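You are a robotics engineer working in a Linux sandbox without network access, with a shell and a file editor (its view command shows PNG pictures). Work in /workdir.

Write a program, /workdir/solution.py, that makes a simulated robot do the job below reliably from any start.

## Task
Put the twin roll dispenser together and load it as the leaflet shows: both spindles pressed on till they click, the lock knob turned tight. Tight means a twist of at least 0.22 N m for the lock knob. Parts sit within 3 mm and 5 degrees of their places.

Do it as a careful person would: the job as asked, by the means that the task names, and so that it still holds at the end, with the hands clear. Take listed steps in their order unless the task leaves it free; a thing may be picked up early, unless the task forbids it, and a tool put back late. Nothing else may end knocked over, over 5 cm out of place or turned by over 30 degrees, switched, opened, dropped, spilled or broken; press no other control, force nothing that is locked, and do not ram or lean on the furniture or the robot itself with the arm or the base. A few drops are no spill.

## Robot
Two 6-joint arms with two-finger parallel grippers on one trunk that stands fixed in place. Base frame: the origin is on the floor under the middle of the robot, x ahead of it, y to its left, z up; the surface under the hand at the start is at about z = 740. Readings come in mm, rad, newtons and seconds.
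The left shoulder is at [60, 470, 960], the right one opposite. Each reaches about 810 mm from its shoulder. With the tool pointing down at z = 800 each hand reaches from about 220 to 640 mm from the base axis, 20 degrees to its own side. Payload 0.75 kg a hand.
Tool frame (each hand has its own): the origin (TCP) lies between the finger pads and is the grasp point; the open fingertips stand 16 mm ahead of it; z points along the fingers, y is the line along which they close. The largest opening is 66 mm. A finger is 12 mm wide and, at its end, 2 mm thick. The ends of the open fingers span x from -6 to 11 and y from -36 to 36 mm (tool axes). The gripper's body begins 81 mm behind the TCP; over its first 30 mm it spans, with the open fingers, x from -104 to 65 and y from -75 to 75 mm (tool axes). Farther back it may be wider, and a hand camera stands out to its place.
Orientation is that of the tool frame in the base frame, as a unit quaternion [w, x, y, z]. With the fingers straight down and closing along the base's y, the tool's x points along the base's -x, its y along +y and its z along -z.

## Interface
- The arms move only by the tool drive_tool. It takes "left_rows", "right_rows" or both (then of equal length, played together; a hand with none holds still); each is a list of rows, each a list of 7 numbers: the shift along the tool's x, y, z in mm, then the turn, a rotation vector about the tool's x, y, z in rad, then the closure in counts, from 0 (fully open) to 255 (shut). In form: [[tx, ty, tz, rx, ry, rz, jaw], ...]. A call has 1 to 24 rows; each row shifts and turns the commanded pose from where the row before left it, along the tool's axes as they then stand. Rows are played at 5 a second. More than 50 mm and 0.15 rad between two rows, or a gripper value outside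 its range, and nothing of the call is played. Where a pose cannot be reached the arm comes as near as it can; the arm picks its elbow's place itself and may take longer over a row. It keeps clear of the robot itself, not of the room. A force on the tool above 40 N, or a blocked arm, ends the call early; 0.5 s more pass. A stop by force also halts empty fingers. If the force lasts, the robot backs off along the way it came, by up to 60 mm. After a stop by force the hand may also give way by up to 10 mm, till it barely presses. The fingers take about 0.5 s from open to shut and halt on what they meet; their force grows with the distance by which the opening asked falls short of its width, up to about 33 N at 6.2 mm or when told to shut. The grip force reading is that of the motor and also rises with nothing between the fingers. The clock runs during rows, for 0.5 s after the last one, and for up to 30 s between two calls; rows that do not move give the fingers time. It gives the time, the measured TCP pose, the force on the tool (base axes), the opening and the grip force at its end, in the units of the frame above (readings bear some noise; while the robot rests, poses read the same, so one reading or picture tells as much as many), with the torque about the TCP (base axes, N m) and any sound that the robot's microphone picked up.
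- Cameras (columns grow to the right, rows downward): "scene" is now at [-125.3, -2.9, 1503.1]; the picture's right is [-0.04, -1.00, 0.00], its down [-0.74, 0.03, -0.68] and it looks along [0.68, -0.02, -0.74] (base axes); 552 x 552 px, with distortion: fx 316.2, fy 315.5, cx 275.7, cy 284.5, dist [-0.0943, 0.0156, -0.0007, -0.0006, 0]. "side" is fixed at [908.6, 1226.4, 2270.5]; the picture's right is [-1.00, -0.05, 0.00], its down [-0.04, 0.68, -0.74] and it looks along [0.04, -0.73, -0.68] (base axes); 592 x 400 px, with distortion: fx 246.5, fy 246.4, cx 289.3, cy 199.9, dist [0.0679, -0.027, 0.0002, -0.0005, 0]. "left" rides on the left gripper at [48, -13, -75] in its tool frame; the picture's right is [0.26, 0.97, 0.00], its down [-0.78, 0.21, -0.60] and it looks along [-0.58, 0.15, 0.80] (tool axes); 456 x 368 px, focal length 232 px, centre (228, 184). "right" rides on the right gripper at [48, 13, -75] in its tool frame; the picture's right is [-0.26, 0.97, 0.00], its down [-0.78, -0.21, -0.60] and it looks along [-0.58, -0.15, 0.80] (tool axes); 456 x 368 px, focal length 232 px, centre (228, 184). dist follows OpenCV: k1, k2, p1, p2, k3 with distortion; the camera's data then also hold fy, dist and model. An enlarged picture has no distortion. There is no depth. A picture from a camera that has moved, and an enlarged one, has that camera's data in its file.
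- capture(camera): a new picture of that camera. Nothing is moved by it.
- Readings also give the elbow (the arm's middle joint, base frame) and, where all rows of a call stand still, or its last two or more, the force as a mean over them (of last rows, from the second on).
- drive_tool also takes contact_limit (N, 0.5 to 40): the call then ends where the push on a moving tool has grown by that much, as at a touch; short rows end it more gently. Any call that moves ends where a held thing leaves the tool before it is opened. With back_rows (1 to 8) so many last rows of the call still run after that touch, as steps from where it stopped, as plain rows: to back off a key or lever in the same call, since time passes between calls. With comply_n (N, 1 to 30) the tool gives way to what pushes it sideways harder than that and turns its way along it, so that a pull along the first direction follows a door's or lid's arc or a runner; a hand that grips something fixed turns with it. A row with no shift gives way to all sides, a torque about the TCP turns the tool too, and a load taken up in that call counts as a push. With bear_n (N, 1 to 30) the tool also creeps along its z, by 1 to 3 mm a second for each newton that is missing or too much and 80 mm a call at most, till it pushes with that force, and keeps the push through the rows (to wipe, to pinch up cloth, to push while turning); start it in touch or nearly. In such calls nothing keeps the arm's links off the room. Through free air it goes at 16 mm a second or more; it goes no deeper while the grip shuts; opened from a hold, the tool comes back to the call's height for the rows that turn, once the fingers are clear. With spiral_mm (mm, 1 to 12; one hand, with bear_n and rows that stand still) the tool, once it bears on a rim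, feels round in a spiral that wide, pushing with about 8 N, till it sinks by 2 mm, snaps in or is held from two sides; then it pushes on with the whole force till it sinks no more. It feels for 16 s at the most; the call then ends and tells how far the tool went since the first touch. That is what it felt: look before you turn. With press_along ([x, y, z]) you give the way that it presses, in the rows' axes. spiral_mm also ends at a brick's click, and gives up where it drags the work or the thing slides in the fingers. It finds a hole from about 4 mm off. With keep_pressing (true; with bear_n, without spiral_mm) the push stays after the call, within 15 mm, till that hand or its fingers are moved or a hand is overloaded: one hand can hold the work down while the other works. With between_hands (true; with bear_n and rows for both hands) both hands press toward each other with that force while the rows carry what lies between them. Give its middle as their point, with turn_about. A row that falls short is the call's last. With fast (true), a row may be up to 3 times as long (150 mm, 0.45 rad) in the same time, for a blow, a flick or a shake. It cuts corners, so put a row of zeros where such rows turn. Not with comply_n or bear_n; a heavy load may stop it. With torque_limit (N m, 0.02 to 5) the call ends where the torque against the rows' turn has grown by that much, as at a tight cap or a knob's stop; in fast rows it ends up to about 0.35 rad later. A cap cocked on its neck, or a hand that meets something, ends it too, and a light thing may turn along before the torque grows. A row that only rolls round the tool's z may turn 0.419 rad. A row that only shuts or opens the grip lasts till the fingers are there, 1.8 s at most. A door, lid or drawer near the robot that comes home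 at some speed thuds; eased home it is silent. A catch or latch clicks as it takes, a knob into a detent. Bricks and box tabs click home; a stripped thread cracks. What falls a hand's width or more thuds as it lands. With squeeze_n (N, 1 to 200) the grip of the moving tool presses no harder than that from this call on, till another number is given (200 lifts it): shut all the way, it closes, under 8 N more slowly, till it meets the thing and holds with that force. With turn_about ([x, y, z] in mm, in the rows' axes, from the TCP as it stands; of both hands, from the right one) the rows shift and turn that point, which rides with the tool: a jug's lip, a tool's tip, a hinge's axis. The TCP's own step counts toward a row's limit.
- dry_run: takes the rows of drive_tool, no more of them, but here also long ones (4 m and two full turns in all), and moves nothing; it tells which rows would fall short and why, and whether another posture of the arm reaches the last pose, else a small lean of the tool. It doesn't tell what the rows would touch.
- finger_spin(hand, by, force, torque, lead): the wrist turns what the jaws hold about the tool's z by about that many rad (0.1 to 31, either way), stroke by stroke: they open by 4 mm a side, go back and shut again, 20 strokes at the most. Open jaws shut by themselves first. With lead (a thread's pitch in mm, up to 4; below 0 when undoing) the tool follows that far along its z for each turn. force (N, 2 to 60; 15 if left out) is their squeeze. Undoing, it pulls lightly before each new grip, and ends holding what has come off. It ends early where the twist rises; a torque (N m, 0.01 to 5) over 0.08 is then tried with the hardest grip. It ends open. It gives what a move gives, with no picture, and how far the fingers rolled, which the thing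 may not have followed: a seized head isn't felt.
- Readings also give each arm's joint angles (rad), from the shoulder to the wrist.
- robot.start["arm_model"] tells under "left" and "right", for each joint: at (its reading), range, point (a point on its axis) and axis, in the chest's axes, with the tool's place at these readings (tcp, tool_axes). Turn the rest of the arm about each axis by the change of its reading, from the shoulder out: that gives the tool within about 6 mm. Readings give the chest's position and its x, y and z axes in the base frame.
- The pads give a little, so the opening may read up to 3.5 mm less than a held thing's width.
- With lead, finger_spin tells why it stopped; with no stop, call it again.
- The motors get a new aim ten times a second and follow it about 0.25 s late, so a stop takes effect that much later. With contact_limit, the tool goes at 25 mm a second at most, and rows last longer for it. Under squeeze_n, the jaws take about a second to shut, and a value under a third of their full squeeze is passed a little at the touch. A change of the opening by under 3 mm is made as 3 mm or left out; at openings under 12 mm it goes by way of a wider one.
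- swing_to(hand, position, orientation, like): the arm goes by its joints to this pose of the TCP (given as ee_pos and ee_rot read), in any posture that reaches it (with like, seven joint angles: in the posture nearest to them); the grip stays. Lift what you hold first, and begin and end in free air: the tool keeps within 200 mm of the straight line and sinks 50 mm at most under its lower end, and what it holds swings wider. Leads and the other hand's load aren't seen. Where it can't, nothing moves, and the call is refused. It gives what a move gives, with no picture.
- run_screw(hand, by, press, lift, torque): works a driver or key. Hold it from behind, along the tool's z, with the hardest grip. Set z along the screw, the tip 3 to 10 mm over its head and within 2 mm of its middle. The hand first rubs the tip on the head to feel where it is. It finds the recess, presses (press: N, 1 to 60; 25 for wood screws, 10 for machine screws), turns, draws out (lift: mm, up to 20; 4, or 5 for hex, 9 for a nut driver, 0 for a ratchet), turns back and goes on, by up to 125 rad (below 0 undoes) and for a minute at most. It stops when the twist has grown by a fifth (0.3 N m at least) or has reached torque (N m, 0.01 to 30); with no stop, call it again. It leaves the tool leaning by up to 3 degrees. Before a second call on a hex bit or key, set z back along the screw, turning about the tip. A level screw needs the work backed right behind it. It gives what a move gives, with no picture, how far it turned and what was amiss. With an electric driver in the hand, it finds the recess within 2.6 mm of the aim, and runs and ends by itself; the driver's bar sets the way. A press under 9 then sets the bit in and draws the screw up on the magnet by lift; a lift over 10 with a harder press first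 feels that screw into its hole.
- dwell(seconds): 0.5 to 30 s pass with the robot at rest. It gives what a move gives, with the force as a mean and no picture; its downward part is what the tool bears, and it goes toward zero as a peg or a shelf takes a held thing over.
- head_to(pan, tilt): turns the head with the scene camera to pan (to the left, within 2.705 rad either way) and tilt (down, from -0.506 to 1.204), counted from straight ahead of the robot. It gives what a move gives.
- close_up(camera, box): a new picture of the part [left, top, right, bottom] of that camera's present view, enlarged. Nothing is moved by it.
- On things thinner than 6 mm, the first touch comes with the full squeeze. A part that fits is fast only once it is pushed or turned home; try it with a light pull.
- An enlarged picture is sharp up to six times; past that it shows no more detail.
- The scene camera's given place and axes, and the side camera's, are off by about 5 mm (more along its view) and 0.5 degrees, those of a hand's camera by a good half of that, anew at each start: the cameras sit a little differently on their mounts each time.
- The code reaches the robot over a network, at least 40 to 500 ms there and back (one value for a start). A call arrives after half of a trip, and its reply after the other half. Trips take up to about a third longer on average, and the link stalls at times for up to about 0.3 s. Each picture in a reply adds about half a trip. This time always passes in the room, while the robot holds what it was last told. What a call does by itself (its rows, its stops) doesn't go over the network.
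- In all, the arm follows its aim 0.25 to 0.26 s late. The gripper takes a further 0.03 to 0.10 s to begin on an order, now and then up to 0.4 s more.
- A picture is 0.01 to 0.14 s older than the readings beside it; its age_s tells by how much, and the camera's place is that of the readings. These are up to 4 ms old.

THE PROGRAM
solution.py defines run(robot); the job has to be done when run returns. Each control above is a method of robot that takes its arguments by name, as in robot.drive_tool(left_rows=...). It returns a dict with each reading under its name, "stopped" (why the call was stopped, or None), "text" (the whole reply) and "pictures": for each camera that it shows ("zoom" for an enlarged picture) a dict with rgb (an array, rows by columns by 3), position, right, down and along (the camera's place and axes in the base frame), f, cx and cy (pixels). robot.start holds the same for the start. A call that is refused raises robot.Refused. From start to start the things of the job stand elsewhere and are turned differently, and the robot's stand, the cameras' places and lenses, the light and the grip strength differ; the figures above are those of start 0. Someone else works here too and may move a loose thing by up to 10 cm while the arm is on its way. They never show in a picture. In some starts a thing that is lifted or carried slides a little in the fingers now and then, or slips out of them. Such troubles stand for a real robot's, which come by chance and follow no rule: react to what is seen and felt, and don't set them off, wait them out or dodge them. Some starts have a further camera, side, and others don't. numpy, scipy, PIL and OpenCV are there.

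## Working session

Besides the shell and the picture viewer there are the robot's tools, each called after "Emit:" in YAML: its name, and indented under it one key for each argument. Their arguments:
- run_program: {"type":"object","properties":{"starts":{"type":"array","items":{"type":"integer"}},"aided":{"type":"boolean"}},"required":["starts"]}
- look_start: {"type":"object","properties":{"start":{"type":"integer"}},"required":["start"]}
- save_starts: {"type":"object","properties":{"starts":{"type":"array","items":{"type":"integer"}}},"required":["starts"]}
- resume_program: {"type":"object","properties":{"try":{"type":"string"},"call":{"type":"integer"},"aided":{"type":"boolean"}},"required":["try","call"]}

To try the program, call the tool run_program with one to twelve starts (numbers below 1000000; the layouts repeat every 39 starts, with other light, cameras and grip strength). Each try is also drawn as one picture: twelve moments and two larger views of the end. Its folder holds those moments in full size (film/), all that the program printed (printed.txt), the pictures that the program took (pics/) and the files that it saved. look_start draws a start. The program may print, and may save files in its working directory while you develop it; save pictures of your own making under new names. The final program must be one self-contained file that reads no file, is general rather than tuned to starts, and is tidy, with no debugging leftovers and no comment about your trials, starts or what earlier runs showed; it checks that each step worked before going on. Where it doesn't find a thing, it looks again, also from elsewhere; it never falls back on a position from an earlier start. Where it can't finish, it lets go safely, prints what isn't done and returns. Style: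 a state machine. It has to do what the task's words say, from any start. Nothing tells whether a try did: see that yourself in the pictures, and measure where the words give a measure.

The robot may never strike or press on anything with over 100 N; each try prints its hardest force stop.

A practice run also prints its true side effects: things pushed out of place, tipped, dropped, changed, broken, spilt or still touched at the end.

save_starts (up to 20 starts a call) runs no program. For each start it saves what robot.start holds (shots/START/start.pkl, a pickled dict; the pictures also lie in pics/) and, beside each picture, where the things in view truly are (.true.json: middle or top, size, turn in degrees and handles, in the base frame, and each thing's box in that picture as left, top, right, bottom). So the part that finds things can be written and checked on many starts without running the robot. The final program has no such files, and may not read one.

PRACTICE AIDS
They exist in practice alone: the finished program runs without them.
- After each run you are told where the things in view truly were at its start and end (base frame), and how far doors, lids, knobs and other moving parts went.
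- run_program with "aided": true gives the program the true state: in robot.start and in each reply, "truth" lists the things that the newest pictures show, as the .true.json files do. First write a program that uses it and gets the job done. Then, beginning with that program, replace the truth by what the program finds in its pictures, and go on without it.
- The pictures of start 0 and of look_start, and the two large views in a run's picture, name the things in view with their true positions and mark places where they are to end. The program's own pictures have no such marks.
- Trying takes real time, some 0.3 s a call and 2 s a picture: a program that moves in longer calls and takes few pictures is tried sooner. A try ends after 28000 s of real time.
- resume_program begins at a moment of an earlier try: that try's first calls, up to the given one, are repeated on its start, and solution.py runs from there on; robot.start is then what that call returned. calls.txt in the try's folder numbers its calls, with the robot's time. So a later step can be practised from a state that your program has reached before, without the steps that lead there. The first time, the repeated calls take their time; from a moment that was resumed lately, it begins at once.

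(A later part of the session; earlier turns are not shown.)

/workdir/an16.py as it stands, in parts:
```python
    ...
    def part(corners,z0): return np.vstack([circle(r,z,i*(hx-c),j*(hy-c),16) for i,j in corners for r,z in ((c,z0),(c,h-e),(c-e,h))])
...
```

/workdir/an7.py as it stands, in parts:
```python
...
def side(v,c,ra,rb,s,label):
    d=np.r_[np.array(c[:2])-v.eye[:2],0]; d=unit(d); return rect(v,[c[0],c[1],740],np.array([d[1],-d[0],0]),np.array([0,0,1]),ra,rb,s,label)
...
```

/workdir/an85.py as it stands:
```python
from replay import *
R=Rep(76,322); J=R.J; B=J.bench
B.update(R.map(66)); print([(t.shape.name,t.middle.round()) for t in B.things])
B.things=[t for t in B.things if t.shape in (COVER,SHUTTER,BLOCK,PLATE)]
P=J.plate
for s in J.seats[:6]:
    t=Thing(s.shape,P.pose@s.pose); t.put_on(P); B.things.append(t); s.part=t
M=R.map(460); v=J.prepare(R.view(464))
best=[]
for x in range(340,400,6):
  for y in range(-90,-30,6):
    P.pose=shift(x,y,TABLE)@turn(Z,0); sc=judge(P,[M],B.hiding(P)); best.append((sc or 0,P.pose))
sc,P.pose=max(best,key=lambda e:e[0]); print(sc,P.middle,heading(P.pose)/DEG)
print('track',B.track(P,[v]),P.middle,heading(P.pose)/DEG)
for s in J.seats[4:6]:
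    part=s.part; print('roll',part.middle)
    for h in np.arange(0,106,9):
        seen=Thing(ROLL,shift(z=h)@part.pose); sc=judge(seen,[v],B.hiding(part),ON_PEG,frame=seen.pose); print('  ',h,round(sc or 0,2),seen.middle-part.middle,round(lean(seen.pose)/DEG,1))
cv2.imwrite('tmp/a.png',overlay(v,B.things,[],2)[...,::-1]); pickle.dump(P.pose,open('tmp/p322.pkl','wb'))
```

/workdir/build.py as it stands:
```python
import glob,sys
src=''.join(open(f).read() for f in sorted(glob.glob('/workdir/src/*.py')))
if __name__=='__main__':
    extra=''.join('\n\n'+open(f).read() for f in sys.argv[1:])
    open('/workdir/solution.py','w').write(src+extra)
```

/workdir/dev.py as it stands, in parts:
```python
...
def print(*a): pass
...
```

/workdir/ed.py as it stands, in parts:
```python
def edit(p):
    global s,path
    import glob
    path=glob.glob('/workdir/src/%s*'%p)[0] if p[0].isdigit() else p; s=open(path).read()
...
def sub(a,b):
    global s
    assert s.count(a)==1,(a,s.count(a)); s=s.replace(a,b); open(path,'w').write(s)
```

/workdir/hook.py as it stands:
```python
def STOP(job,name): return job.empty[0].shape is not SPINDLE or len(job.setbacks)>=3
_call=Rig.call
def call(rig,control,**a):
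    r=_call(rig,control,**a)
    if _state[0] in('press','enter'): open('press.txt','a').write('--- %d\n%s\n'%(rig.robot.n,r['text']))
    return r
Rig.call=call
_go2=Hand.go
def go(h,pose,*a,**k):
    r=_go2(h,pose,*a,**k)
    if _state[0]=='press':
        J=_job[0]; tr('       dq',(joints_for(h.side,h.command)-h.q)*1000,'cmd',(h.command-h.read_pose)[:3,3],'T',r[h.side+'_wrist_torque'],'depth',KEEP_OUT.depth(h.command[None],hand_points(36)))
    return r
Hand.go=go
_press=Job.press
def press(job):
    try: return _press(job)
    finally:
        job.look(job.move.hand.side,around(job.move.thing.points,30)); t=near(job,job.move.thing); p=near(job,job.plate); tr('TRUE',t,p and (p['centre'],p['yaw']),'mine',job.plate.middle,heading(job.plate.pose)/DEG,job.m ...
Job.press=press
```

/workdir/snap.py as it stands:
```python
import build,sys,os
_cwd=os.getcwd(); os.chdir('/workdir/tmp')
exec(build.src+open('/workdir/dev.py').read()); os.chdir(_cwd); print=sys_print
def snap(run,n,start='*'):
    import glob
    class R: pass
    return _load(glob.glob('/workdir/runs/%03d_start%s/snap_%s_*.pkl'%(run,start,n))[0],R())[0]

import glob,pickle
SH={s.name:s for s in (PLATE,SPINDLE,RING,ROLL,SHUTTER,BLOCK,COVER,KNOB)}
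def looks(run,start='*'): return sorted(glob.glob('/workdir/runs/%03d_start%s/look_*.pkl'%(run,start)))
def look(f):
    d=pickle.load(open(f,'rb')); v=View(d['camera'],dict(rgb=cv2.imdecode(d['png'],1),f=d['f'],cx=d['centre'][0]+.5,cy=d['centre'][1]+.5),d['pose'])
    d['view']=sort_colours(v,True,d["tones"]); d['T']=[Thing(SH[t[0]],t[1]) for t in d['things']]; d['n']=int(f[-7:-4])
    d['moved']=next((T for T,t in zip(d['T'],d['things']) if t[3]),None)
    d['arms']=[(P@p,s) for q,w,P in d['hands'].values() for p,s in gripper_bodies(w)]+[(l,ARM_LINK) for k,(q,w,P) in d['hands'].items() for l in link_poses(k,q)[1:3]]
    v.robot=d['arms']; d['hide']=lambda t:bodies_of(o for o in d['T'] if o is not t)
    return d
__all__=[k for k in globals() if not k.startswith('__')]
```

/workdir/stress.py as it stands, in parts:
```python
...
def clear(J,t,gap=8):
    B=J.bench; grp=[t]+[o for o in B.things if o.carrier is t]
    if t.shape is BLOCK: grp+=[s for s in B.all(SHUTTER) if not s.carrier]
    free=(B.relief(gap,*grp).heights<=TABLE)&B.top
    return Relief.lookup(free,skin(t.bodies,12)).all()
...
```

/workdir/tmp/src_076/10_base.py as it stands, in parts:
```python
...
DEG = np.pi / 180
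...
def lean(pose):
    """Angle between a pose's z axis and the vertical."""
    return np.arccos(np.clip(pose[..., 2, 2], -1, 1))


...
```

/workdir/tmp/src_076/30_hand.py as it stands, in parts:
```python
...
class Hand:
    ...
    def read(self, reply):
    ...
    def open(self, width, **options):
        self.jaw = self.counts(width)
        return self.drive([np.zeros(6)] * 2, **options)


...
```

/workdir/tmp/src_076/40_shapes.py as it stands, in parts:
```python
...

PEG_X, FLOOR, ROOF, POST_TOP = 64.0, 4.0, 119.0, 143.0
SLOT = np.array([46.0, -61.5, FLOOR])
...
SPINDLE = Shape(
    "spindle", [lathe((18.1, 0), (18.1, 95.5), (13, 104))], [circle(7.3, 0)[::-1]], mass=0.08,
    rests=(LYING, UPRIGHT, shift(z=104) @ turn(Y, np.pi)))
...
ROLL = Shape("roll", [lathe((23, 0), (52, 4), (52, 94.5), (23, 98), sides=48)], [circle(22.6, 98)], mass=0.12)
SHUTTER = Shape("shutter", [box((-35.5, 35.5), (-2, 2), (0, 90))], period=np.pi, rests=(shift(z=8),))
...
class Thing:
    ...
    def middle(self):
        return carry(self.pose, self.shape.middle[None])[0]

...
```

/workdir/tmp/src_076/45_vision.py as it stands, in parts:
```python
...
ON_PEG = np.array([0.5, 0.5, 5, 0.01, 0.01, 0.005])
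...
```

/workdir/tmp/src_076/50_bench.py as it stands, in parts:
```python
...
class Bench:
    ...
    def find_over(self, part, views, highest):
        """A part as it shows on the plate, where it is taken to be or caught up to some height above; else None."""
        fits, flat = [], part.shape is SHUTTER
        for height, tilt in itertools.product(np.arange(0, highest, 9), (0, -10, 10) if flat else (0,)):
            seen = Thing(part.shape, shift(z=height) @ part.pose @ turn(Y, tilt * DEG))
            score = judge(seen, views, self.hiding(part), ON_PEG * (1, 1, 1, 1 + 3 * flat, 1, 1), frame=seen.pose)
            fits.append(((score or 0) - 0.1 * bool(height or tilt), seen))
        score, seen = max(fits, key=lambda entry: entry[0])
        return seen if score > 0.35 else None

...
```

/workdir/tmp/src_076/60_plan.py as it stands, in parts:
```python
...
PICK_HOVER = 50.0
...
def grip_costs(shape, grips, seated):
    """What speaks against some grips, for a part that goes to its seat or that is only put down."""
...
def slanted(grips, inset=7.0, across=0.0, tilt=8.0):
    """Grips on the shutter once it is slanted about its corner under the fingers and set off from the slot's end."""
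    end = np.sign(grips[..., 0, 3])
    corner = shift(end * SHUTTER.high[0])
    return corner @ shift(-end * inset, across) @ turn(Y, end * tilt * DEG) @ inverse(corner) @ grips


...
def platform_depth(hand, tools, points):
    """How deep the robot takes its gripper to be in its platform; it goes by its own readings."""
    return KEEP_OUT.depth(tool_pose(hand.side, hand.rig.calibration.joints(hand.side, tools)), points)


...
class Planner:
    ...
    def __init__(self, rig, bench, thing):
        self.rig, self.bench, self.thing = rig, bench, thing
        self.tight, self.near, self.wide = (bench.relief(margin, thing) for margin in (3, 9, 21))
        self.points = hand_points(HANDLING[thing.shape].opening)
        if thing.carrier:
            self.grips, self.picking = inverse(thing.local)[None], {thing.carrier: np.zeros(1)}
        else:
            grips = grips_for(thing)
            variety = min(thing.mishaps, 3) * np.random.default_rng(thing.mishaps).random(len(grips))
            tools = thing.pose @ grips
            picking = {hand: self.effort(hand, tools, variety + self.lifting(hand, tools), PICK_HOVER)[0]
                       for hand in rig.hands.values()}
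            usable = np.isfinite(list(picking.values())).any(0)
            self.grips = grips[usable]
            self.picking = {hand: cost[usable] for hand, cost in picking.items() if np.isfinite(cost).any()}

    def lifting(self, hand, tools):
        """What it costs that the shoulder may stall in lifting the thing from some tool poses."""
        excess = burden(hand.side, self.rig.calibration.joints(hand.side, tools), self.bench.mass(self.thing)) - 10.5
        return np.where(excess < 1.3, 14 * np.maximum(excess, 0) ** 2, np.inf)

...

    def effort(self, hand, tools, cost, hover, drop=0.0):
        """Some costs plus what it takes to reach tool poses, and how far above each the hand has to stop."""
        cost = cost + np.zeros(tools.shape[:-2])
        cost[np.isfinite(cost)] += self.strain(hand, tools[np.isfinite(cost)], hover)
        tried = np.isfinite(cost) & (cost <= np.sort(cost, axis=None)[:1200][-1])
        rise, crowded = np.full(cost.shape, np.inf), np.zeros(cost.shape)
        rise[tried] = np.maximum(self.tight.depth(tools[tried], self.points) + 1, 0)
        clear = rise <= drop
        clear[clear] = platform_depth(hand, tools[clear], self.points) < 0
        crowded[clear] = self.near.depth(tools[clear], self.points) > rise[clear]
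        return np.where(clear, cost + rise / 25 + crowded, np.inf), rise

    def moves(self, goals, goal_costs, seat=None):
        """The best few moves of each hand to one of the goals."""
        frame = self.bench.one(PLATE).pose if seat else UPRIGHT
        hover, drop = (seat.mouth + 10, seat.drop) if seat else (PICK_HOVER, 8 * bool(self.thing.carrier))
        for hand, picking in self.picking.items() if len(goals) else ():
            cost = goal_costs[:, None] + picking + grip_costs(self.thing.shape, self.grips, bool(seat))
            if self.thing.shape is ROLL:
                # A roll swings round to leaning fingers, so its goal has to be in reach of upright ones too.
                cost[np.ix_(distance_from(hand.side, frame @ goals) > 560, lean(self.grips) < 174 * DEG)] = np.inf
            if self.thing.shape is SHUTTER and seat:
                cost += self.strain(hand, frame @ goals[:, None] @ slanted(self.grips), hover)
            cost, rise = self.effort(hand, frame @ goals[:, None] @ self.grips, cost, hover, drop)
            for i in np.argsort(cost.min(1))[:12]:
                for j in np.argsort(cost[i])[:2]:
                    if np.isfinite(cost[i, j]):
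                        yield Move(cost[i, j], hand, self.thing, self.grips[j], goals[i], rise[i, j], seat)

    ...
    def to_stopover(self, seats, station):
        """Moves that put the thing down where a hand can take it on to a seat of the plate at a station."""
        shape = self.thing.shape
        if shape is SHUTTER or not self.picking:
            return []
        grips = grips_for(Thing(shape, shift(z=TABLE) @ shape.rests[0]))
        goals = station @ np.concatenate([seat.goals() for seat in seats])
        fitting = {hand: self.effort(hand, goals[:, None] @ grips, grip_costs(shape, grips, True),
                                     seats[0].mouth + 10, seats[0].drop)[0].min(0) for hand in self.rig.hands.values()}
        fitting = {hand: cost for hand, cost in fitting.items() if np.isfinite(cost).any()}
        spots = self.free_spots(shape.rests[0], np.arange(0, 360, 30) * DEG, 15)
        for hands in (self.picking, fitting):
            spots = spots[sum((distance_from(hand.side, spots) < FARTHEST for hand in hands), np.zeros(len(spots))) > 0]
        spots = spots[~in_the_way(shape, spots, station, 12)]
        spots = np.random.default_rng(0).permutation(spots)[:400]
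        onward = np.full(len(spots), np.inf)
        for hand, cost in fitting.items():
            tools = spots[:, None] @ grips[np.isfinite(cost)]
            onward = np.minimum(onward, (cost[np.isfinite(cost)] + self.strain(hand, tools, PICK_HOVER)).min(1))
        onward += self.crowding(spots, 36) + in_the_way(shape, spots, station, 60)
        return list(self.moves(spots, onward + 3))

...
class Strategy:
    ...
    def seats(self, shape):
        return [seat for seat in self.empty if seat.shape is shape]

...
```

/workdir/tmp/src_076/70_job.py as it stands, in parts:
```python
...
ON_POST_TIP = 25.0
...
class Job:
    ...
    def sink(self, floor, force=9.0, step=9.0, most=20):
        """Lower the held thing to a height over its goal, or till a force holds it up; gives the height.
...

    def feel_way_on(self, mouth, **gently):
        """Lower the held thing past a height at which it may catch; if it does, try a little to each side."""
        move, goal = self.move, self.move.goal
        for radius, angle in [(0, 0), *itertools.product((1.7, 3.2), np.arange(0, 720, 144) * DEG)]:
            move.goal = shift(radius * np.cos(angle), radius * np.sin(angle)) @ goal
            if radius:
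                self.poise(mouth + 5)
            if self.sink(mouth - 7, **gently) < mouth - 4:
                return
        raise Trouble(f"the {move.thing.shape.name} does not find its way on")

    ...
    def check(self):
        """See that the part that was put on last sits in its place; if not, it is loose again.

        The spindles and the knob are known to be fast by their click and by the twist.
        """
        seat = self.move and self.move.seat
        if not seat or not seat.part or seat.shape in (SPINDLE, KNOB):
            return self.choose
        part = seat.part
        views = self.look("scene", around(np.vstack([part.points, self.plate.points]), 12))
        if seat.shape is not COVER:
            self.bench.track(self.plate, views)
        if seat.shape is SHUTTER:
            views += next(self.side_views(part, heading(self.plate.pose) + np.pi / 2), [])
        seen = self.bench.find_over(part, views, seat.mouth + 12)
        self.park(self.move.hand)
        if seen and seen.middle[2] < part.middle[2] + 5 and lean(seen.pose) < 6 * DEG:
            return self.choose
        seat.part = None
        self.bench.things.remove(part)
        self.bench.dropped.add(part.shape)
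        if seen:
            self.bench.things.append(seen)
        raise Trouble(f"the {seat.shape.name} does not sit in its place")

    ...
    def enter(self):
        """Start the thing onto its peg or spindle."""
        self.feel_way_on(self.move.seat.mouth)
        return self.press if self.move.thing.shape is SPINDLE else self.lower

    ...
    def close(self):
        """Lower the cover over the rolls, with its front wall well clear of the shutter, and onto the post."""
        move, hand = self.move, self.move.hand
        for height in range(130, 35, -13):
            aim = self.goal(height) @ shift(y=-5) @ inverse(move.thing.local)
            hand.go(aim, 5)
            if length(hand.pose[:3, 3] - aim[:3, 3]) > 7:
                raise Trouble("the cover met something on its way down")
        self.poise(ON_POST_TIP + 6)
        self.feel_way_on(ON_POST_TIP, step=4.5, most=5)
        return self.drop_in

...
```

```bash
cd /workdir && sed -n 1,400p runs/078_start313/trace.txt | cut -c1-170 | tail -95
```

```text
    176 p0 to 13 rel [-1.2  1.2 12.7] [0.2 0.2 0.3] F [0.73, -0.63, 0.03] w 7.00
    177 p0 to 4 rel [-1.1  0.9  3.7] [0.2 0.2 0.2] F [0.93, -0.52, -0.01] w 7.00
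    178 p0 to -2 rel [-1.2  2.1  0.4] [0.3 0.  0.1] F [1.44, -0.27, 4.25] w 7.00
    179 p0 to -2 rel [-1.1  2.2  0.4] [ 0.3 -0.   0.3] F [1.74, 0.06, 5.07] w 7.00
    180 p5 to -2 rel [-1.2  1.7  0.4] [ 0.1  0.1 -0. ] F [-5.77, 6.41, 3.71] w 7.00
    181 p10 to -2 rel [-0.7  0.9  0.4] [-0.3 -0.2  0.3] F [2.19, 0.48, 9.93] w 7.00
181 352s release
    182 p0 to 0 rel [-0.6  0.8  0.3] [-0.3 -0.2  0.2] F [2.39, -0.76, 6.37] w 7.00
183 354s survey
191 370s check
191 370s choose
191 370s approach spindle left seat cost 1.0 pitch 45->45 rise 0
   fit spindle ['l', 's'] 0.67 [-0.43 -0.59  0.  ] [ 0.   -0.   -0.55]
   fit spindle ['l', 's'] 0.67 [ 0.02 -0.01  0.  ] [ 0.   -0.   -0.01]
   fit spindle ['l', 's'] 0.64 [-0.65  0.42  0.  ] [ 0.  -0.   0.1]
195 381s grip
    w 34.20
200 390s transport
202 400s align
   fit back plate ['l', 's'] 0.91 [0.03 0.14 0.  ] [0.   0.   0.06]
   fit spindle ['l', 's'] 0.75 [ 0.77 -0.2   0.66] [-0.02  0.03 -0.  ]
   fit back plate ['l', 's'] 0.91 [0.02 0.08 0.  ] [ 0.    0.   -0.02]
   fit spindle ['l', 's'] 0.76 [ 0.62 -0.24 -0.28] [-0.1  -0.15 -0.  ]
    align rel [-0.2 -0.4 23.8] [ 0.1  0.1 -0.1] F [-5.66, 4.0, 0.83] w 34.20
214 413s enter
    215 p0 to 15 rel [-0.7  0.2 14.8] [-0.2 -0.1  0.1] F [-4.92, 3.71, 1.26] w 34.20
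    216 p0 to 9 rel [-0.1  0.6  9.6] [-0.  -0.1 -0.1] F [0.76, -0.98, 2.24] w 34.20
216 417s press
    217 p14 to 6 rel [ 0.6 -0.8  1.6] [-0.2 -0.1  0.2] F [1.94, -0.97, 2.95] w 34.20
       dq [ 0.56 -2.08 -4.29 -2.14  0.96  2.  ] cmd [ 1.05 -0.59  1.5 ] T [0.03, 0.1, -0.09] depth [-805.97]
    218 p21 to 0 rel [ 0.6 -0.4  1.6] [-0.1 -0.6  0.7] F [-0.86, 2.39, 14.19] w 34.20
       dq [  4.29  12.48  -6.82 -12.45 -11.05  -4.39] cmd [ 0.81 -0.35 -6.63] T [0.12, 0.15, -0.08] depth [-797.86]
   ! 219  heard: snap
    219 p28 to 0 rel [ 0.8 -0.4  0.4] [-0.2 -0.8  0.8] F [-3.34, 4.38, 20.41] w 34.20
       dq [  5.35  19.77  -2.45 -16.88 -15.17  -4.89] cmd [ -0.76   1.08 -11.33] T [0.1, -0.17, 0.06] depth [-791.32]
    220 p0 to 0 rel [-0.7 -0.2  0.3] [ 0.1 -0.3  0.2] F [1.27, -1.28, -4.52] w 34.20
       dq [  4.52 -35.32 -14.02  -1.73  -3.19   3.57] cmd [ 6.12 -6.38 17.17] T [-0.13, 0.26, 0.0] depth [-821.72]
TRUE {'name': 'roll spindle', 'centre': [342.0, 130.0, 796.0], 'size': [36.0, 36.0, 104.0], 'yaw': 8.0, 'tilt': 0, 'foot_top_z': [744.0, 848.0]} ([343.0, 67.0, 812.0], -8
    press rel [-0.7 -0.2  0.3] [ 0.1 -0.3  0.2] F [1.27, -1.28, -4.52] w 34.20
221 422s release
    222 p0 to 0 rel [-1.6  0.4  0.9] [ 0.2 -0.1  0.1] F [2.26, -1.14, -4.1] w 34.20
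223 425s survey
230 436s check
230 436s choose
230 436s approach spindle left seat cost 1.9 pitch 35->54 rise 0
   fit spindle ['l', 's'] 0.74 [-0.71 -0.76  0.  ] [ 0.   -0.   -0.25]
   fit spindle ['l', 's'] 0.74 [-0.    0.01  0.  ] [-0.    0.    0.01]
   fit spindle ['l', 's'] 0.63 [-0.76  0.47  0.  ] [ 0.   -0.    0.04]
234 447s grip
    w 34.20
239 456s transport
241 465s align
   fit back plate ['l', 's'] 0.48 [0.16 0.7  0.  ] [0.   0.   0.28]
   fit spindle ['l', 's'] 0.83 [ 0.29  0.4  -0.16] [ 0.69 -0.67  0.  ]
   fit back plate ['l', 's'] 0.83 [-0.81  0.24  0.  ] [ 0.    0.   -0.49]
   fit spindle ['l', 's'] 0.79 [-0.36 -0.33  0.  ] [ 0.05 -0.06 -0.  ]
    align rel [ 0.   0.5 23.1] [-0.2 -0.3  0. ] F [2.35, -9.64, -4.08] w 34.20
249 472s enter
    250 p0 to 14 rel [-1.4 -2.7 13.7] [-0.3  0.1 -0.2] F [-1.97, 7.54, 1.44] w 34.20
    251 p0 to 9 rel [-1.1 -2.6 13.5] [-0.  -0.5 -0.9] F [-2.16, 5.62, 8.09] w 34.20
    252 p5 to 9 rel [-1.  -2.6 13.5] [-0.  -0.5 -0.9] F [-1.16, -2.08, 9.62] w 34.20
    255 p0 to 12 rel [ 1.  -2.1 13.6] [ 0.  -0.3 -0.7] F [-2.62, 7.62, 4.83] w 34.20
    256 p0 to 9 rel [ 1.1 -3.5 13.5] [-0.1 -0.3 -0.8] F [-2.28, 4.58, 6.51] w 34.20
    257 p5 to 9 rel [ 1.3 -3.2 13.5] [-0.2 -0.8 -0.7] F [-0.41, 0.51, 8.74] w 34.20
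    258 p10 to 9 rel [ 1.2 -3.4 13.6] [-0.1 -0.9 -0.8] F [0.22, -2.61, 11.14] w 34.20
    264 p0 to 12 rel [-0.2 -0.8 13.4] [-0.1 -0.4 -0.3] F [-2.85, 7.15, 6.34] w 34.20
    265 p0 to 9 rel [-0.1 -1.3 13.5] [ 0.1 -0.5 -0.6] F [-3.12, 5.2, 8.83] w 34.20
    266 p5 to 9 rel [ 0.5 -2.2 13.4] [ 0.1 -0.8 -1. ] F [-2.45, 5.86, 11.05] w 34.20
    272 p0 to 12 rel [ 0.7 -0.1 13.6] [ 0.1 -0.2 -0.2] F [-2.35, 6.11, 3.86] w 34.20
    273 p0 to 9 rel [ 1.6 -1.8 13.7] [-0.1 -0.4 -0.4] F [-3.18, 8.07, 6.87] w 34.20
    274 p5 to 9 rel [ 2.  -2.4 13.5] [-0.1 -0.4 -0.5] F [-1.32, 1.41, 8.61] w 34.20
    275 p10 to 9 rel [ 2.  -2.4 13.5] [-0.1 -0.5 -0.7] F [-0.56, -1.86, 10.84] w 34.20
    277 p0 to 13 rel [ 1.9  0.5 12.5] [ 0.1 -0.2 -0.1] F [-1.95, 6.67, 2.58] w 34.20
    278 p0 to 9 rel [2.6 1.1 7.4] [ 0.1 -0.3  0.1] F [-2.06, 6.96, 2.05] w 34.20
278 516s press
    279 p14 to 3 rel [2.2 2.1 0.6] [ 0.5 -0.1  0.2] F [-1.31, 6.06, 8.4] w 34.20
       dq [ 2.2  -3.25  5.83  1.18 -9.13  8.44] cmd [-1.45 -1.14 -0.62] T [-0.04, 0.04, -0.04] depth [-44.44]
    280 p21 to 0 rel [2.6 1.  0.3] [ 0.8 -0.6 -0.5] F [-2.58, 5.18, 16.87] w 34.20
       dq [ -0.36  10.34   8.46  14.03 -12.89  16.2 ] cmd [ -2.43   2.23 -10.46] T [0.08, 0.17, 0.01] depth [-35.01]
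    281 p28 to 0 rel [2.8 1.1 0.4] [ 0.4 -0.9 -0.5] F [0.93, -5.72, 14.74] w 34.20
       dq [ -1.81   3.26  15.6   25.23 -10.19   2.31] cmd [-3.31  4.83 -9.85] T [0.09, 0.03, 0.17] depth [-36.33]
    282 p35 to 0 rel [2.8 1.1 0.4] [ 0.7 -0.8 -0.9] F [-2.17, 4.89, 15.34] w 34.20
       dq [-1.24  9.4   3.45 27.32 -9.23  7.81] cmd [ -3.2    2.53 -10.28] T [0.14, -0.01, 0.0] depth [-36.37]
    283 p42 to 0 rel [3.  1.  0.3] [ 0.6 -1.  -0.8] F [-0.89, 0.54, 16.67] w 34.20
       dq [-1.77 13.49  7.11 32.12 -4.53  8.6 ] cmd [ -3.91   5.42 -13.57] T [0.05, 0.09, 0.01] depth [-32.97]
   ! 284  heard: snap
    284 p49 to 0 rel [ 2.6  1.6 -0.4] [ 0.7 -1.  -0.6] F [-1.62, 3.6, 18.57] w 34.20
       dq [-2.51 17.59  9.94 33.89 -8.54  6.7 ] cmd [ -4.15   6.39 -16.92] T [-0.03, -0.04, -0.16] depth [-29.54]
    285 p0 to 0 rel [ 1.5  1.  -0.6] [ 0.4 -0.2 -0.4] F [0.29, -2.47, -4.36] w 34.20
       dq [  0.38 -41.05 -13.4   -0.03   0.12  10.4 ] cmd [ 1.96 -8.38 25.1 ] T [0.38, -0.18, 0.07] depth [-66.59]
TRUE {'name': 'roll spindle', 'centre': [345.0, 2.0, 796.0], 'size': [36.0, 36.0, 104.0], 'yaw': -156.0, 'tilt': 0, 'foot_top_z': [744.0, 848.0]} ([344.0, 65.0, 811.0], -
    press rel [ 1.5  1.  -0.6] [ 0.4 -0.2 -0.4] F [0.29, -2.47, -4.36] w 34.20
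286 526s release
    287 p0 to -1 rel [ 1.   0.5 -0.1] [ 0.4  0.1 -0.5] F [0.95, -5.3, -5.08] w 34.20
end 288 calls 530s sim 424s real seated 2
```

```bash
cd /workdir && head -5 runs/076_start313/calls.txt | cut -c1-250; wc -l runs/076_start313/calls.txt; sed -n 195,300p runs/076_start313/calls.txt | cut -c1-140
```

```text
1 3.0 s swing_to
2 5.7 s swing_to
3 5.8 s close_up
4 5.9 s close_up
5 6.0 s close_up
909 runs/076_start313/calls.txt
195 387.6 s close_up
196 389.2 s drive_tool
197 391.0 s drive_tool
198 392.6 s drive_tool
199 393.9 s drive_tool
200 395.6 s drive_tool
201 401.0 s drive_tool
202 406.4 s drive_tool
203 408.5 s drive_tool
204 408.6 s close_up
205 408.7 s close_up
206 410.5 s drive_tool
207 412.5 s drive_tool
208 412.5 s close_up
209 412.7 s close_up
210 414.5 s drive_tool
211 415.8 s drive_tool
212 417.2 s drive_tool
213 419.0 s drive_tool
214 420.5 s drive_tool
215 421.9 s drive_tool
216 423.5 s drive_tool
217 424.8 s drive_tool
218 426.2 s drive_tool
219 427.6 s drive_tool
220 428.9 s drive_tool
221 430.1 s drive_tool
222 435.5 s drive_tool
223 440.8 s drive_tool
224 441.6 s swing_to
225 441.7 s close_up
226 441.8 s close_up
227 441.8 s close_up
228 441.9 s close_up
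229 449.7 s drive_tool
230 451.4 s drive_tool
231 451.5 s close_up
232 451.6 s close_up
233 453.4 s drive_tool
234 455.1 s drive_tool
235 456.7 s drive_tool
236 458.1 s drive_tool
237 459.7 s drive_tool
238 465.1 s drive_tool
239 470.3 s drive_tool
240 470.4 s close_up
241 470.5 s close_up
242 472.2 s drive_tool
243 474.1 s drive_tool
244 474.2 s close_up
245 474.4 s close_up
246 476.1 s drive_tool
247 478.0 s drive_tool
248 479.5 s drive_tool
249 480.9 s drive_tool
250 482.3 s drive_tool
251 483.6 s drive_tool
252 485.2 s drive_tool
253 486.8 s drive_tool
254 488.3 s drive_tool
255 489.9 s drive_tool
256 491.4 s drive_tool
257 493.0 s drive_tool
258 494.6 s drive_tool
259 496.1 s drive_tool
260 497.7 s drive_tool
261 499.2 s drive_tool
262 500.0 s drive_tool
263 501.6 s drive_tool
264 507.0 s drive_tool
265 511.6 s drive_tool
266 511.6 s close_up
267 511.7 s close_up
268 511.8 s close_up
269 511.9 s close_up
270 519.1 s drive_tool
271 522.7 s drive_tool
272 522.8 s close_up
273 522.9 s close_up
274 524.6 s drive_tool
275 526.7 s drive_tool
276 528.1 s drive_tool
277 529.5 s drive_tool
278 530.8 s drive_tool
279 532.2 s drive_tool
280 532.3 s close_up
281 532.4 s close_up
282 534.2 s drive_tool
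283 535.5 s drive_tool
284 536.9 s drive_tool
285 538.3 s drive_tool
286 539.6 s drive_tool
287 541.4 s drive_tool
288 543.0 s drive_tool
289 544.5 s drive_tool
290 546.1 s drive_tool
291 547.7 s drive_tool
292 549.2 s drive_tool
293 550.8 s drive_tool
294 552.4 s drive_tool
295 553.9 s drive_tool
296 555.5 s drive_tool
297 557.0 s drive_tool
298 558.6 s drive_tool
299 560.2 s drive_tool
300 561.7 s drive_tool
```

```bash
cd /workdir && cat > solution.py <<'EOF'
import numpy as np
from scipy.spatial.transform import Rotation
def show(r):
    print(r['time'], r['left_ee_pos'], r.get('left_mean force', r['left_ft_force']), r['left_wrist_torque'], r['left_grip_width'], r.get('stopped'), [l for l in r['text'].split('\n') if not l.startswith(('time','left','right','chest','head','stops so far'))])
def run(robot):
    r = robot.start; show(r); print(r['left_joint angles'], r['left_ee_rot'])
    for k in range(8):
        w,x,y,z = r['left_ee_rot']; R = Rotation.from_quat([x,y,z,w]).as_matrix()
        r = robot.drive_tool(left_rows=[[*(R.T@[0,0,-4.0]).tolist(),0,0,0,255]]+[[0,0,0,0,0,0,255]]*2); show(r)
        if r['stopped'] or 'snap' in r['text']: break
    robot.close_up(camera='scene', box=[150,250,350,450])
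EOF
sed -n 244,262p runs/076_start313/calls.txt | tr '\n' ';'
```

```text
244 474.2 s close_up;245 474.4 s close_up;246 476.1 s drive_tool;247 478.0 s drive_tool;248 479.5 s drive_tool;249 480.9 s drive_tool;250 482.3 s drive_tool;251 483.6 s drive_tool;252 485.2 s drive_tool;253 486.8 s drive_tool;254 488.3 s drive_tool;255 489.9 s drive_tool;256 491.4 s drive_tool;257 493.0 s drive_tool;258 494.6 s drive_tool;259 496.1 s drive_tool;260 497.7 s drive_tool;261 499.2 s drive_tool;262 500.0 s drive_tool;
```

Emit:
resume_program:
  try: "076_start313"
  call: 260
  aided: true

```text
start 313: the program ran to its end; ended at 505 s after 9 calls; force stops 0; side effects: dp spindle0 is still touched; picture: runs/079_start313/film.png
truly, at the start (base frame, mm): back plate middle [520.0, 25.0, 811.0], turned 82.0 degrees; dispenser cover middle [501.0, -299.0, 805.0], turned -84.0 degrees; shutter middle [345.0, -176.0, 793.0], turned -96.0 degrees; brake ring middle [302.0, 332.0, 745.0], turned -131.0 degrees; pink toilet roll middle [336.0, 61.0, 789.0], turned -127.0 degrees; brake ring middle [501.0, 523.0, 745.0], turned -30.0 degrees; pink toilet roll middle [508.0, 354.0, 789.0], turned -130.0 degrees; lock knob middle [350.0, -79.0, 751.0], turned 71.0 degrees; roll spindle middle [463.0, 215.0, 758.0], turned 23.0 degrees; roll spindle middle [325.0, 217.0, 758.0], turned -90.0 degrees; slotted block middle [345.0, -176.0, 754.0], turned -96.0 degrees
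truly, at the end (base frame, mm): back plate middle [345.0, 66.0, 811.0], turned -90.0 degrees; dispenser cover middle [587.0, -297.0, 805.0], turned -86.0 degrees; shutter middle [345.0, -176.0, 793.0], turned -96.0 degrees; brake ring middle [302.0, 332.0, 745.0], turned -131.0 degrees; pink toilet roll middle [388.0, 424.0, 789.0], turned -9.0 degrees; brake ring middle [501.0, 523.0, 745.0], turned -30.0 degrees; pink toilet roll middle [508.0, 354.0, 789.0], turned -130.0 degrees; lock knob middle [584.0, 502.0, 751.0], turned 147.0 degrees; roll spindle middle [348.0, -3.0, 810.0], turned -173.0 degrees; roll spindle middle [344.0, 129.0, 796.0], turned 4.0 degrees; slotted block middle [345.0, -176.0, 754.0], turned -96.0 degrees; dispenser leaflet middle [784.0, -1.0, 873.0], turned -92.0 degrees
497.7 [345.5, -1.5, 843.8] [-0.09, 1.99, 29.28] [0.21, -0.13, -0.13] 34.2 None []
[1.363, 0.829, 0.0, 1.478, -1.407, 1.178, 2.173] [0.561, 0.021, 0.827, 0.02]
498.9 [345.5, -1.5, 843.8] [-0.67, 4.46, 31.07] [0.2, -0.08, -0.13] 34.2 None []
500.0 [345.6, -1.8, 843.6] [-1.76, 6.59, 33.5] [0.24, 0.01, -0.06] 34.2 None []
500.8 [345.6, -1.8, 843.6] [-1.4, 6.5, 33.6] [0.17, 0.01, -0.07] 34.2 None []
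501.5 [345.6, -1.9, 843.6] [-1.2, 6.0, 34.0] [0.24, 0.0, -0.07] 34.2 None []
502.3 [345.7, -1.9, 843.6] [-1.4, 5.3, 35.0] [0.26, 0.02, -0.04] 34.2 None []
503.1 [345.7, -2.0, 843.6] [-1.8, 6.1, 34.2] [0.21, 0.04, -0.06] 34.2 None []
503.8 [345.7, -2.0, 843.5] [-1.1, 6.0, 33.5] [0.27, 0.0, -0.05] 34.2 None []
504.6 [345.7, -2.0, 843.3] [-1.5, 4.3, 33.7] [0.26, 0.02, -0.05] 34.2 None []
```

```bash
cd /workdir && timeout 250 python3 an90.py 2>&1 | tail -32; cat ed.py
```

```text
7 22 21 17 False 066_start223 202 35 [235.  28. 984.] [ -4.  10. -20.]
6 86 84 14 True 070_start262 201 66 [149. -37. 901.] [-10.  40. -85.]
-2 26 28 24 False 065_start219 215 34 [243. -37. 983.] [ -5.   9. -20.]
-9 20 28 22 False 070_start263 170 35 [238.  23. 984.] [ -6.  13. -25.]
-10 4 21 16 False 066_start224 174 35 [241.  27. 984.] [ -4.   9. -18.]
-12 6 28 19 False 064_start197 198 66 [211. -14. 893.] [ -4.   9. -20.]
-13 5 28 20 False 067_start236 197 65 [210. -14. 893.] [ -4.   9. -20.]
-13 117 56 20 False 072_start280 195 66 [211. -81. 899.] [ -7.  16. -42.]
-15 54 63 29 False 070_start258 230 36 [245. -10. 982.] [-14.  29. -60.]
-16 4 28 21 False 072_start284 209 65 [206.  17. 897.] [ -5.  12. -25.]
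-17 -2 21 18 False 065_start229 203 55 [165. -40. 926.] [ -2.   8. -17.]
-19 13 28 21 False 067_start227 271 64 [177.  78. 914.] [ -3. -11. -30.]
-20 -5 28 20 False 064_start231 279 64 [218.  15. 900.] [ -4.   9. -18.]
-27 -7 28 22 False 071_start270 183 65 [235.   7. 895.] [ -5.   9. -21.]
hardest
6 86 84 14 True 070_start262 201 66 [149. -37. 901.] [-10.  40. -85.]
-15 54 63 29 False 070_start258 230 36 [245. -10. 982.] [-14.  29. -60.]
-13 117 56 20 False 072_start280 195 66 [211. -81. 899.] [ -7.  16. -42.]
-753 -735 56 20 False 072_start278 141 65 [368. 209. 901.] [ -8.   5. -16.]
-751 -725 49 18 False 065_start213 215 65 [428. 275. 898.] [-14.  10. -28.]
-47 -11 42 19 False 072_start274 254 54 [188. -44. 942.] [ -6.  15. -35.]
-744 -706 42 19 False 064_start196 82 75 [513. 286. 879.] [-17.   8. -45.]
-744 -707 42 19 False 067_start235 81 75 [512. 286. 879.] [-17.   8. -45.]
-752 -731 42 17 False 071_start266 201 65 [421. 293. 898.] [-13.   8. -24.]
-755 -733 42 17 False 064_start231 181 63 [502. 388. 905.] [-13.   4. -23.]
-761 -737 42 21 False 067_start234 155 64 [474. 250. 907.] [-10.   7. -24.]
-776 -766 42 16 False 066_start218 176 55 [347. 643. 929.] [-6. -2. -8.]
166 [21. 28. 35.]
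def edit(p):
    global s,path
    import glob
    path=glob.glob('/workdir/src/%s*'%p)[0] if p[0].isdigit() else p; s=open(path).read()
def rep(a,b,new):
    global s
    assert s.count(a)==1,(a,s.count(a))
    i=s.index(a); j=s.index(b,i) if b else len(s); s=s[:i]+new+s[j:]; open(path,'w').write(s)
def sub(a,b):
    global s
    assert s.count(a)==1,(a,s.count(a)); s=s.replace(a,b); open(path,'w').write(s)
```

```bash
cd /workdir && cat > an91.py <<'EOF'
import glob,re,numpy as np,collections
rim=[];snap=[];tries=collections.Counter(); free=[]
for d in sorted(glob.glob('/workdir/runs/0[567]*_start*')):
    try: t=open(d+'/trace.txt').read()
    except: continue
    for m in re.finditer(r'\n\d+ \d+s enter\n((?:    .*\n|   !.*\n)*)\d+ \d+s press\n((?:   .*\n|TRO.*\n)*)',t):
        hs=[(int(p),float(z),float(f)) for p,z,f in re.findall(r' p(\d+) to -?\d+ rel \[\s*\S+\s+\S+\s+(\S+?)\s*\] .*? F \[.*?,.*?, (.*?)\]',m.group(1))]
        ps=[(int(p),float(z),float(f)) for p,z,f in re.findall(r' p(\d+) to -?\d+ rel \[\s*\S+\s+\S+\s+(\S+?)\s*\] .*? F \[.*?,.*?, (.*?)\]',m.group(2))]
        r=[z for p,z,f in hs if f>8 and z>10]
        if r: rim.append(round(np.median(r),1))
        if len(ps)>1: snap.append(ps[-2][1]); free.append(ps[0][1])
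        tries[len(hs)]+=1
print('rim',sorted(rim)); print('before snap',np.percentile(snap,(0,5,50,95,100)),len(snap)); print('first push',np.percentile(free,(0,5,50,95,100))); print(sorted(tries.items()))
EOF
python3 an91.py
```

```text
rim [np.float64(13.0), np.float64(13.5), np.float64(13.9), np.float64(14.1), np.float64(14.2), np.float64(14.3), np.float64(14.4), np.float64(14.5), np.float64(14.6), np.float64(15.3), np.float64(15.4)]
before snap [-7.4 -0.9 -0.1  0.7  6.7] 291
first push [-0.5   0.55  1.4   2.85  7.7 ]
[(2, 192), (3, 43), (4, 42), (5, 4), (7, 2), (8, 1), (9, 2), (10, 1), (16, 1), (18, 1), (19, 1), (30, 1)]
```

```bash
cd /workdir && grep -h "   ! " runs/0[67]*_start*/trace.txt | sed 's/^ *! [0-9]* *//; s/[0-9.]\+/N/g' | cut -c1-230 | sort | uniq -c | sort -rn | head -20; sed -n '/^201 .* press/,/survey/p' runs/070_start262/trace.txt | cut -c1-150; tail -22 runs/078_start313/press.txt | cut -c1-250
```

```text
    210 heard: snap
     82 stopped in row N (right hand): the torque grew by the amount asked; the commanded pose is now the measured one stopped in row N (right hand): the torque grew by the amount asked; the commanded pose is now the measured one
     50 heard: thud
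     35 stopped in row N (right hand): the force on the tool passed its limit at N N (the readings are from after the stop); the commanded pose is now the measured one stopped in row N (right hand): the force on the tool passed its limit 
     26 stopped in row N (left hand): the held thing left the tool; the commanded pose is now the measured one stopped in row N (left hand): the held thing left the tool; the commanded pose is now the measured one
     17 stopped in row N (left hand): the force on the tool passed its limit at N N (the readings are from after the stop); the commanded pose is now the measured one stopped in row N (left hand): the force on the tool passed its limit at
     12 stopped in row N (left hand): the torque grew by the amount asked; the commanded pose is now the measured one stopped in row N (left hand): the torque grew by the amount asked; the commanded pose is now the measured one
      7 stopped in row N (right hand): the held thing left the tool; the commanded pose is now the measured one stopped in row N (right hand): the held thing left the tool; the commanded pose is now the measured one
      3 stopped in row N (right hand): the arm was blocked; the commanded pose is now the measured one stopped in row N (right hand): the arm was blocked; the commanded pose is now the measured one
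      3 heard: thud, thud
      1 stopped in row N (right hand): the held thing left the tool; the commanded pose is now the measured one heard: thud | stopped in row N (right hand): the held thing left the tool; the commanded pose is now the measured one
      1 stopped in row N (left hand): the held thing left the tool; the commanded pose is now the measured one heard: snap | stopped in row N (left hand): the held thing left the tool; the commanded pose is now the measured one
      1 stopped in row N (left hand): the force on the tool passed its limit at N N (the readings are from after the stop); the commanded pose is now the measured one heard: snap | stopped in row N (left hand): the force on the tool passe
      1 stopped in row N (left hand): the arm was blocked; the commanded pose is now the measured one stopped in row N (left hand): the arm was blocked; the commanded pose is now the measured one
201 400s press
    202 p14 to 4 rel [0.9 1.9 1.5] [ 0.7 -0.5 -0.5] F [-1.0, 4.04, 9.35] w 34.50
    203 p21 to -0 rel [1.2 1.5 1. ] [ 1.  -1.  -0.9] F [-1.8, 3.1, 13.5] w 34.50
    204 p28 to -0 rel [1.2 1.5 1. ] [ 1.  -1.1 -1. ] F [-1.7, 2.0, 13.3] w 34.50
    205 p35 to -0 rel [1.3 1.6 1. ] [ 1.  -1.2 -0.8] F [-1.7, 2.7, 14.5] w 34.50
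    206 p42 to -0 rel [1.4 1.5 1. ] [ 1.  -1.2 -0.8] F [-0.7, 2.1, 12.9] w 34.50
    207 p49 to -0 rel [1.4 1.5 1. ] [ 1.  -1.2 -0.8] F [-1.1, 2.7, 13.5] w 34.50
    208 p56 to -0 rel [1.4 1.4 1. ] [ 1.  -1.2 -1. ] F [-1.8, 2.6, 13.9] w 34.50
    209 p63 to -0 rel [1.4 1.4 1. ] [ 1.  -1.2 -1. ] F [-1.6, 1.6, 13.2] w 34.50
    210 p70 to -0 rel [1.4 1.3 1.1] [ 0.9 -1.2 -0.9] F [-1.3, 2.5, 13.6] w 34.50
    211 p77 to -0 rel [1.5 1.2 1.1] [ 0.9 -1.2 -0.9] F [-0.8, 1.8, 13.8] w 34.50
    212 p84 to -0 rel [1.7 1.2 1.1] [ 0.9 -1.3 -0.9] F [-0.9, 2.6, 13.0] w 34.50
    213 p0 to 1 rel [ -1.8 -31.3  94.8] [-9.2 -0.8 -0.9] F [0.3, 0.23, -3.55] w 34.50
TROUBLE the spindle did not click
    press rel [ -1.8 -31.3  94.8] [-9.2 -0.8 -0.9] F [0.3, 0.23, -3.55] w 34.50
213 412s recover
213 412s survey
left_ft_force: [0.3, -3.6, -3.8]
left_mean force: [0.29, -2.47, -4.36]
left_wrist_torque: [0.38, -0.18, 0.07]
left_grip_width: 34.2
left_finger_force: 29.8
left_joint angles: [1.318, 0.911, 0.0, 1.218, -1.033, 1.29, 2.005]
left_elbow: [128.0, 204.9, 1097.0]
right_ee_pos: [229.7, -638.2, 1079.0]
right_ee_rot: [0.001, 0.381, 0.925, -0.001]
right_ft_force: [0.9, -0.1, -1.5]
right_mean force: [-0.03, -0.22, -0.14]
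right_wrist_torque: [-0.03, -0.02, -0.01]
right_grip_width: 65.9
right_finger_force: 0.2
right_joint angles: [-0.778, -0.396, 0.0, 1.902, -0.002, 1.634, 0.002]
right_elbow: [17.0, -427.1, 1260.1]
left joints allow a turn about the tool's z of: [5.061, -1.047]
chest position: [-0.0, 0.1, 960.0]
chest axes: [[1.0, 0.0, 0.0], [0.0, 1.0, 0.0], [0.0, 0.0, 1.0]]
head pan, tilt: [-0.038, 1.079]
--- 286
1.00 times; it has an f, cx and cy of its own
```

```bash
cd /workdir && cat > e.py <<'EOF'
from ed import *
edit('40')
sub("PEG_X, FLOOR, ROOF, POST_TOP = 64.0,", "PEG_X, FLOOR, ROOF, POST_TOP = 63.0,")
edit('50')
sub('''        fits, flat = [], part.shape is SHUTTER
        for height, tilt in itertools.product(np.arange(0, highest, 9), (0, -10, 10) if flat else (0,)):
''','''        fits, play = [], ON_PEG * {SHUTTER: (1, 1, 1, 4, 1, 1), ROLL: (6, 6, 1, 1, 1, 1)}.get(part.shape, 1)
        tilts = (0, -10, 10) if part.shape is SHUTTER else (0,)
        for height, tilt in itertools.product(np.arange(0, highest, 9), tilts):
''')
sub("ON_PEG * (1, 1, 1, 1 + 3 * flat, 1, 1), frame=seen.pose)", "play, frame=seen.pose)")
edit('60')
sub('''self.effort(hand, tools, variety + self.lifting(hand, tools), PICK_HOVER)[0]''','''self.effort(hand, tools, variety + self.lifting(hand, tools))[0]''')
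sub('''    def effort(self, hand, tools, cost, hover, drop=0.0):
        """Some costs plus what it takes to reach tool poses, and how far above each the hand has to stop."""
''','''    def effort(self, hand, tools, cost, seat=None):
        """Some costs plus what it takes to reach tool poses, and how far above each the hand has to stop."""
        hover, drop = (seat.mouth + 10, seat.drop) if seat else (PICK_HOVER, 8 * bool(self.thing.carrier))
''')
sub('''        clear[clear] = platform_depth(hand, tools[clear], self.points) < 0
''','''        room = -platform_depth(hand, tools[clear], self.points)
        if seat and seat.shape is SPINDLE:
            # To press, the soft arm has to be aimed well below where it stands.
            cost[clear] += np.maximum(32 - room, 0) / 8
        clear[clear] = room > 0
''')
sub('''        hover, drop = (seat.mouth + 10, seat.drop) if seat else (PICK_HOVER, 8 * bool(self.thing.carrier))
        for hand, picking''','''        for hand, picking''')
sub("slanted(self.grips), hover)","slanted(self.grips), seat.mouth + 10)")
sub("@ self.grips, cost, hover, drop)","@ self.grips, cost, seat)")
sub('''grip_costs(shape, grips, True),
                                     seats[0].mouth + 10, seats[0].drop)[0].min(0) for hand in self.rig.hands.values()}''','''grip_costs(shape, grips, True), seats[0])[0].min(0)
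                   for hand in self.rig.hands.values()}''')
edit('70')
sub('''    def feel_way_on(self, mouth, **gently):
        """Lower the held thing past a height at which it may catch; if it does, try a little to each side."""''','''    def feel_way_on(self, mouth, depth, **gently):
        """Lower the held thing by a depth past a height at which it may catch; if it does, try to each side."""''')
sub("if self.sink(mouth - 7, **gently) < mouth - 4:","if self.sink(mouth - depth - 3, **gently) < mouth - depth:")
sub("self.feel_way_on(self.move.seat.mouth)","self.feel_way_on(self.move.seat.mouth, 7.5)")
sub("self.feel_way_on(ON_POST_TIP, step=4.5, most=5)","self.feel_way_on(ON_POST_TIP, 4, step=4.5, most=5)")
sub('''        if seen and seen.middle[2] < part.middle[2] + 5 and lean(seen.pose) < 6 * DEG:
''','''        if seen and seen.middle[2] < part.middle[2] + (10 if seat.shape is ROLL else 5) and lean(seen.pose) < 6 * DEG:
''')
EOF
python3 e.py && : > hook.py && python3 build.py && awk 'length>120' src/* ; diff -r tmp/src_076 src | grep -c '^[<>]'; cat >> an85.py <<'EOF'
for s in J.seats[4:6]:
    seen=B.find_over(s.part,[v],106); print('find_over',seen and (seen.middle-s.part.middle,lean(seen.pose)/DEG))
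EOF
python3 an85.py 2>&1 | grep -v '^   '; cat sp.sh
```

```text
41
[('cover', array([ 573., -312.,  806.])), ('roll', array([563., 266., 789.])), ('roll', array([538., 469., 789.])), ('slotted block', array([ 370., -199.,  754.])), ('shutter', array([ 370., -199.,  793.])), ('back plate', array([504.,  49., 812.])), ('spindle', array([416., 311., 758.])), ('spindle', array([333., -54., 758.])), ('brake ring', array([326., 130., 745.])), ('brake ring', array([416., 426., 745.])), ('lock knob', array([ 281., -201.,  751.]))]
0.7468524176949181 [391.46 -47.56 811.5 ] 2.3809602862105237
track 0.8157448750046351 [391.33 -47.51 811.5 ] 2.376925170313811
roll [328.38 -50.12 803.  ]
roll [454.28 -44.9  803.  ]
find_over (array([ 3.29, -0.91, -0.44]), np.float64(0.313868446345509))
find_over (array([-1.24, -2.28,  0.25]), np.float64(0.14008575354289954))
export OMP_NUM_THREADS=1 OPENBLAS_NUM_THREADS=1; cd /workdir
(python3 simplan.py $(seq 0 19) > tmp/p1.txt 2>&1 &  python3 simplan.py $(seq 20 38) > tmp/p2.txt 2>&1; wait); cut -c1-230 tmp/p1.txt tmp/p2.txt
```

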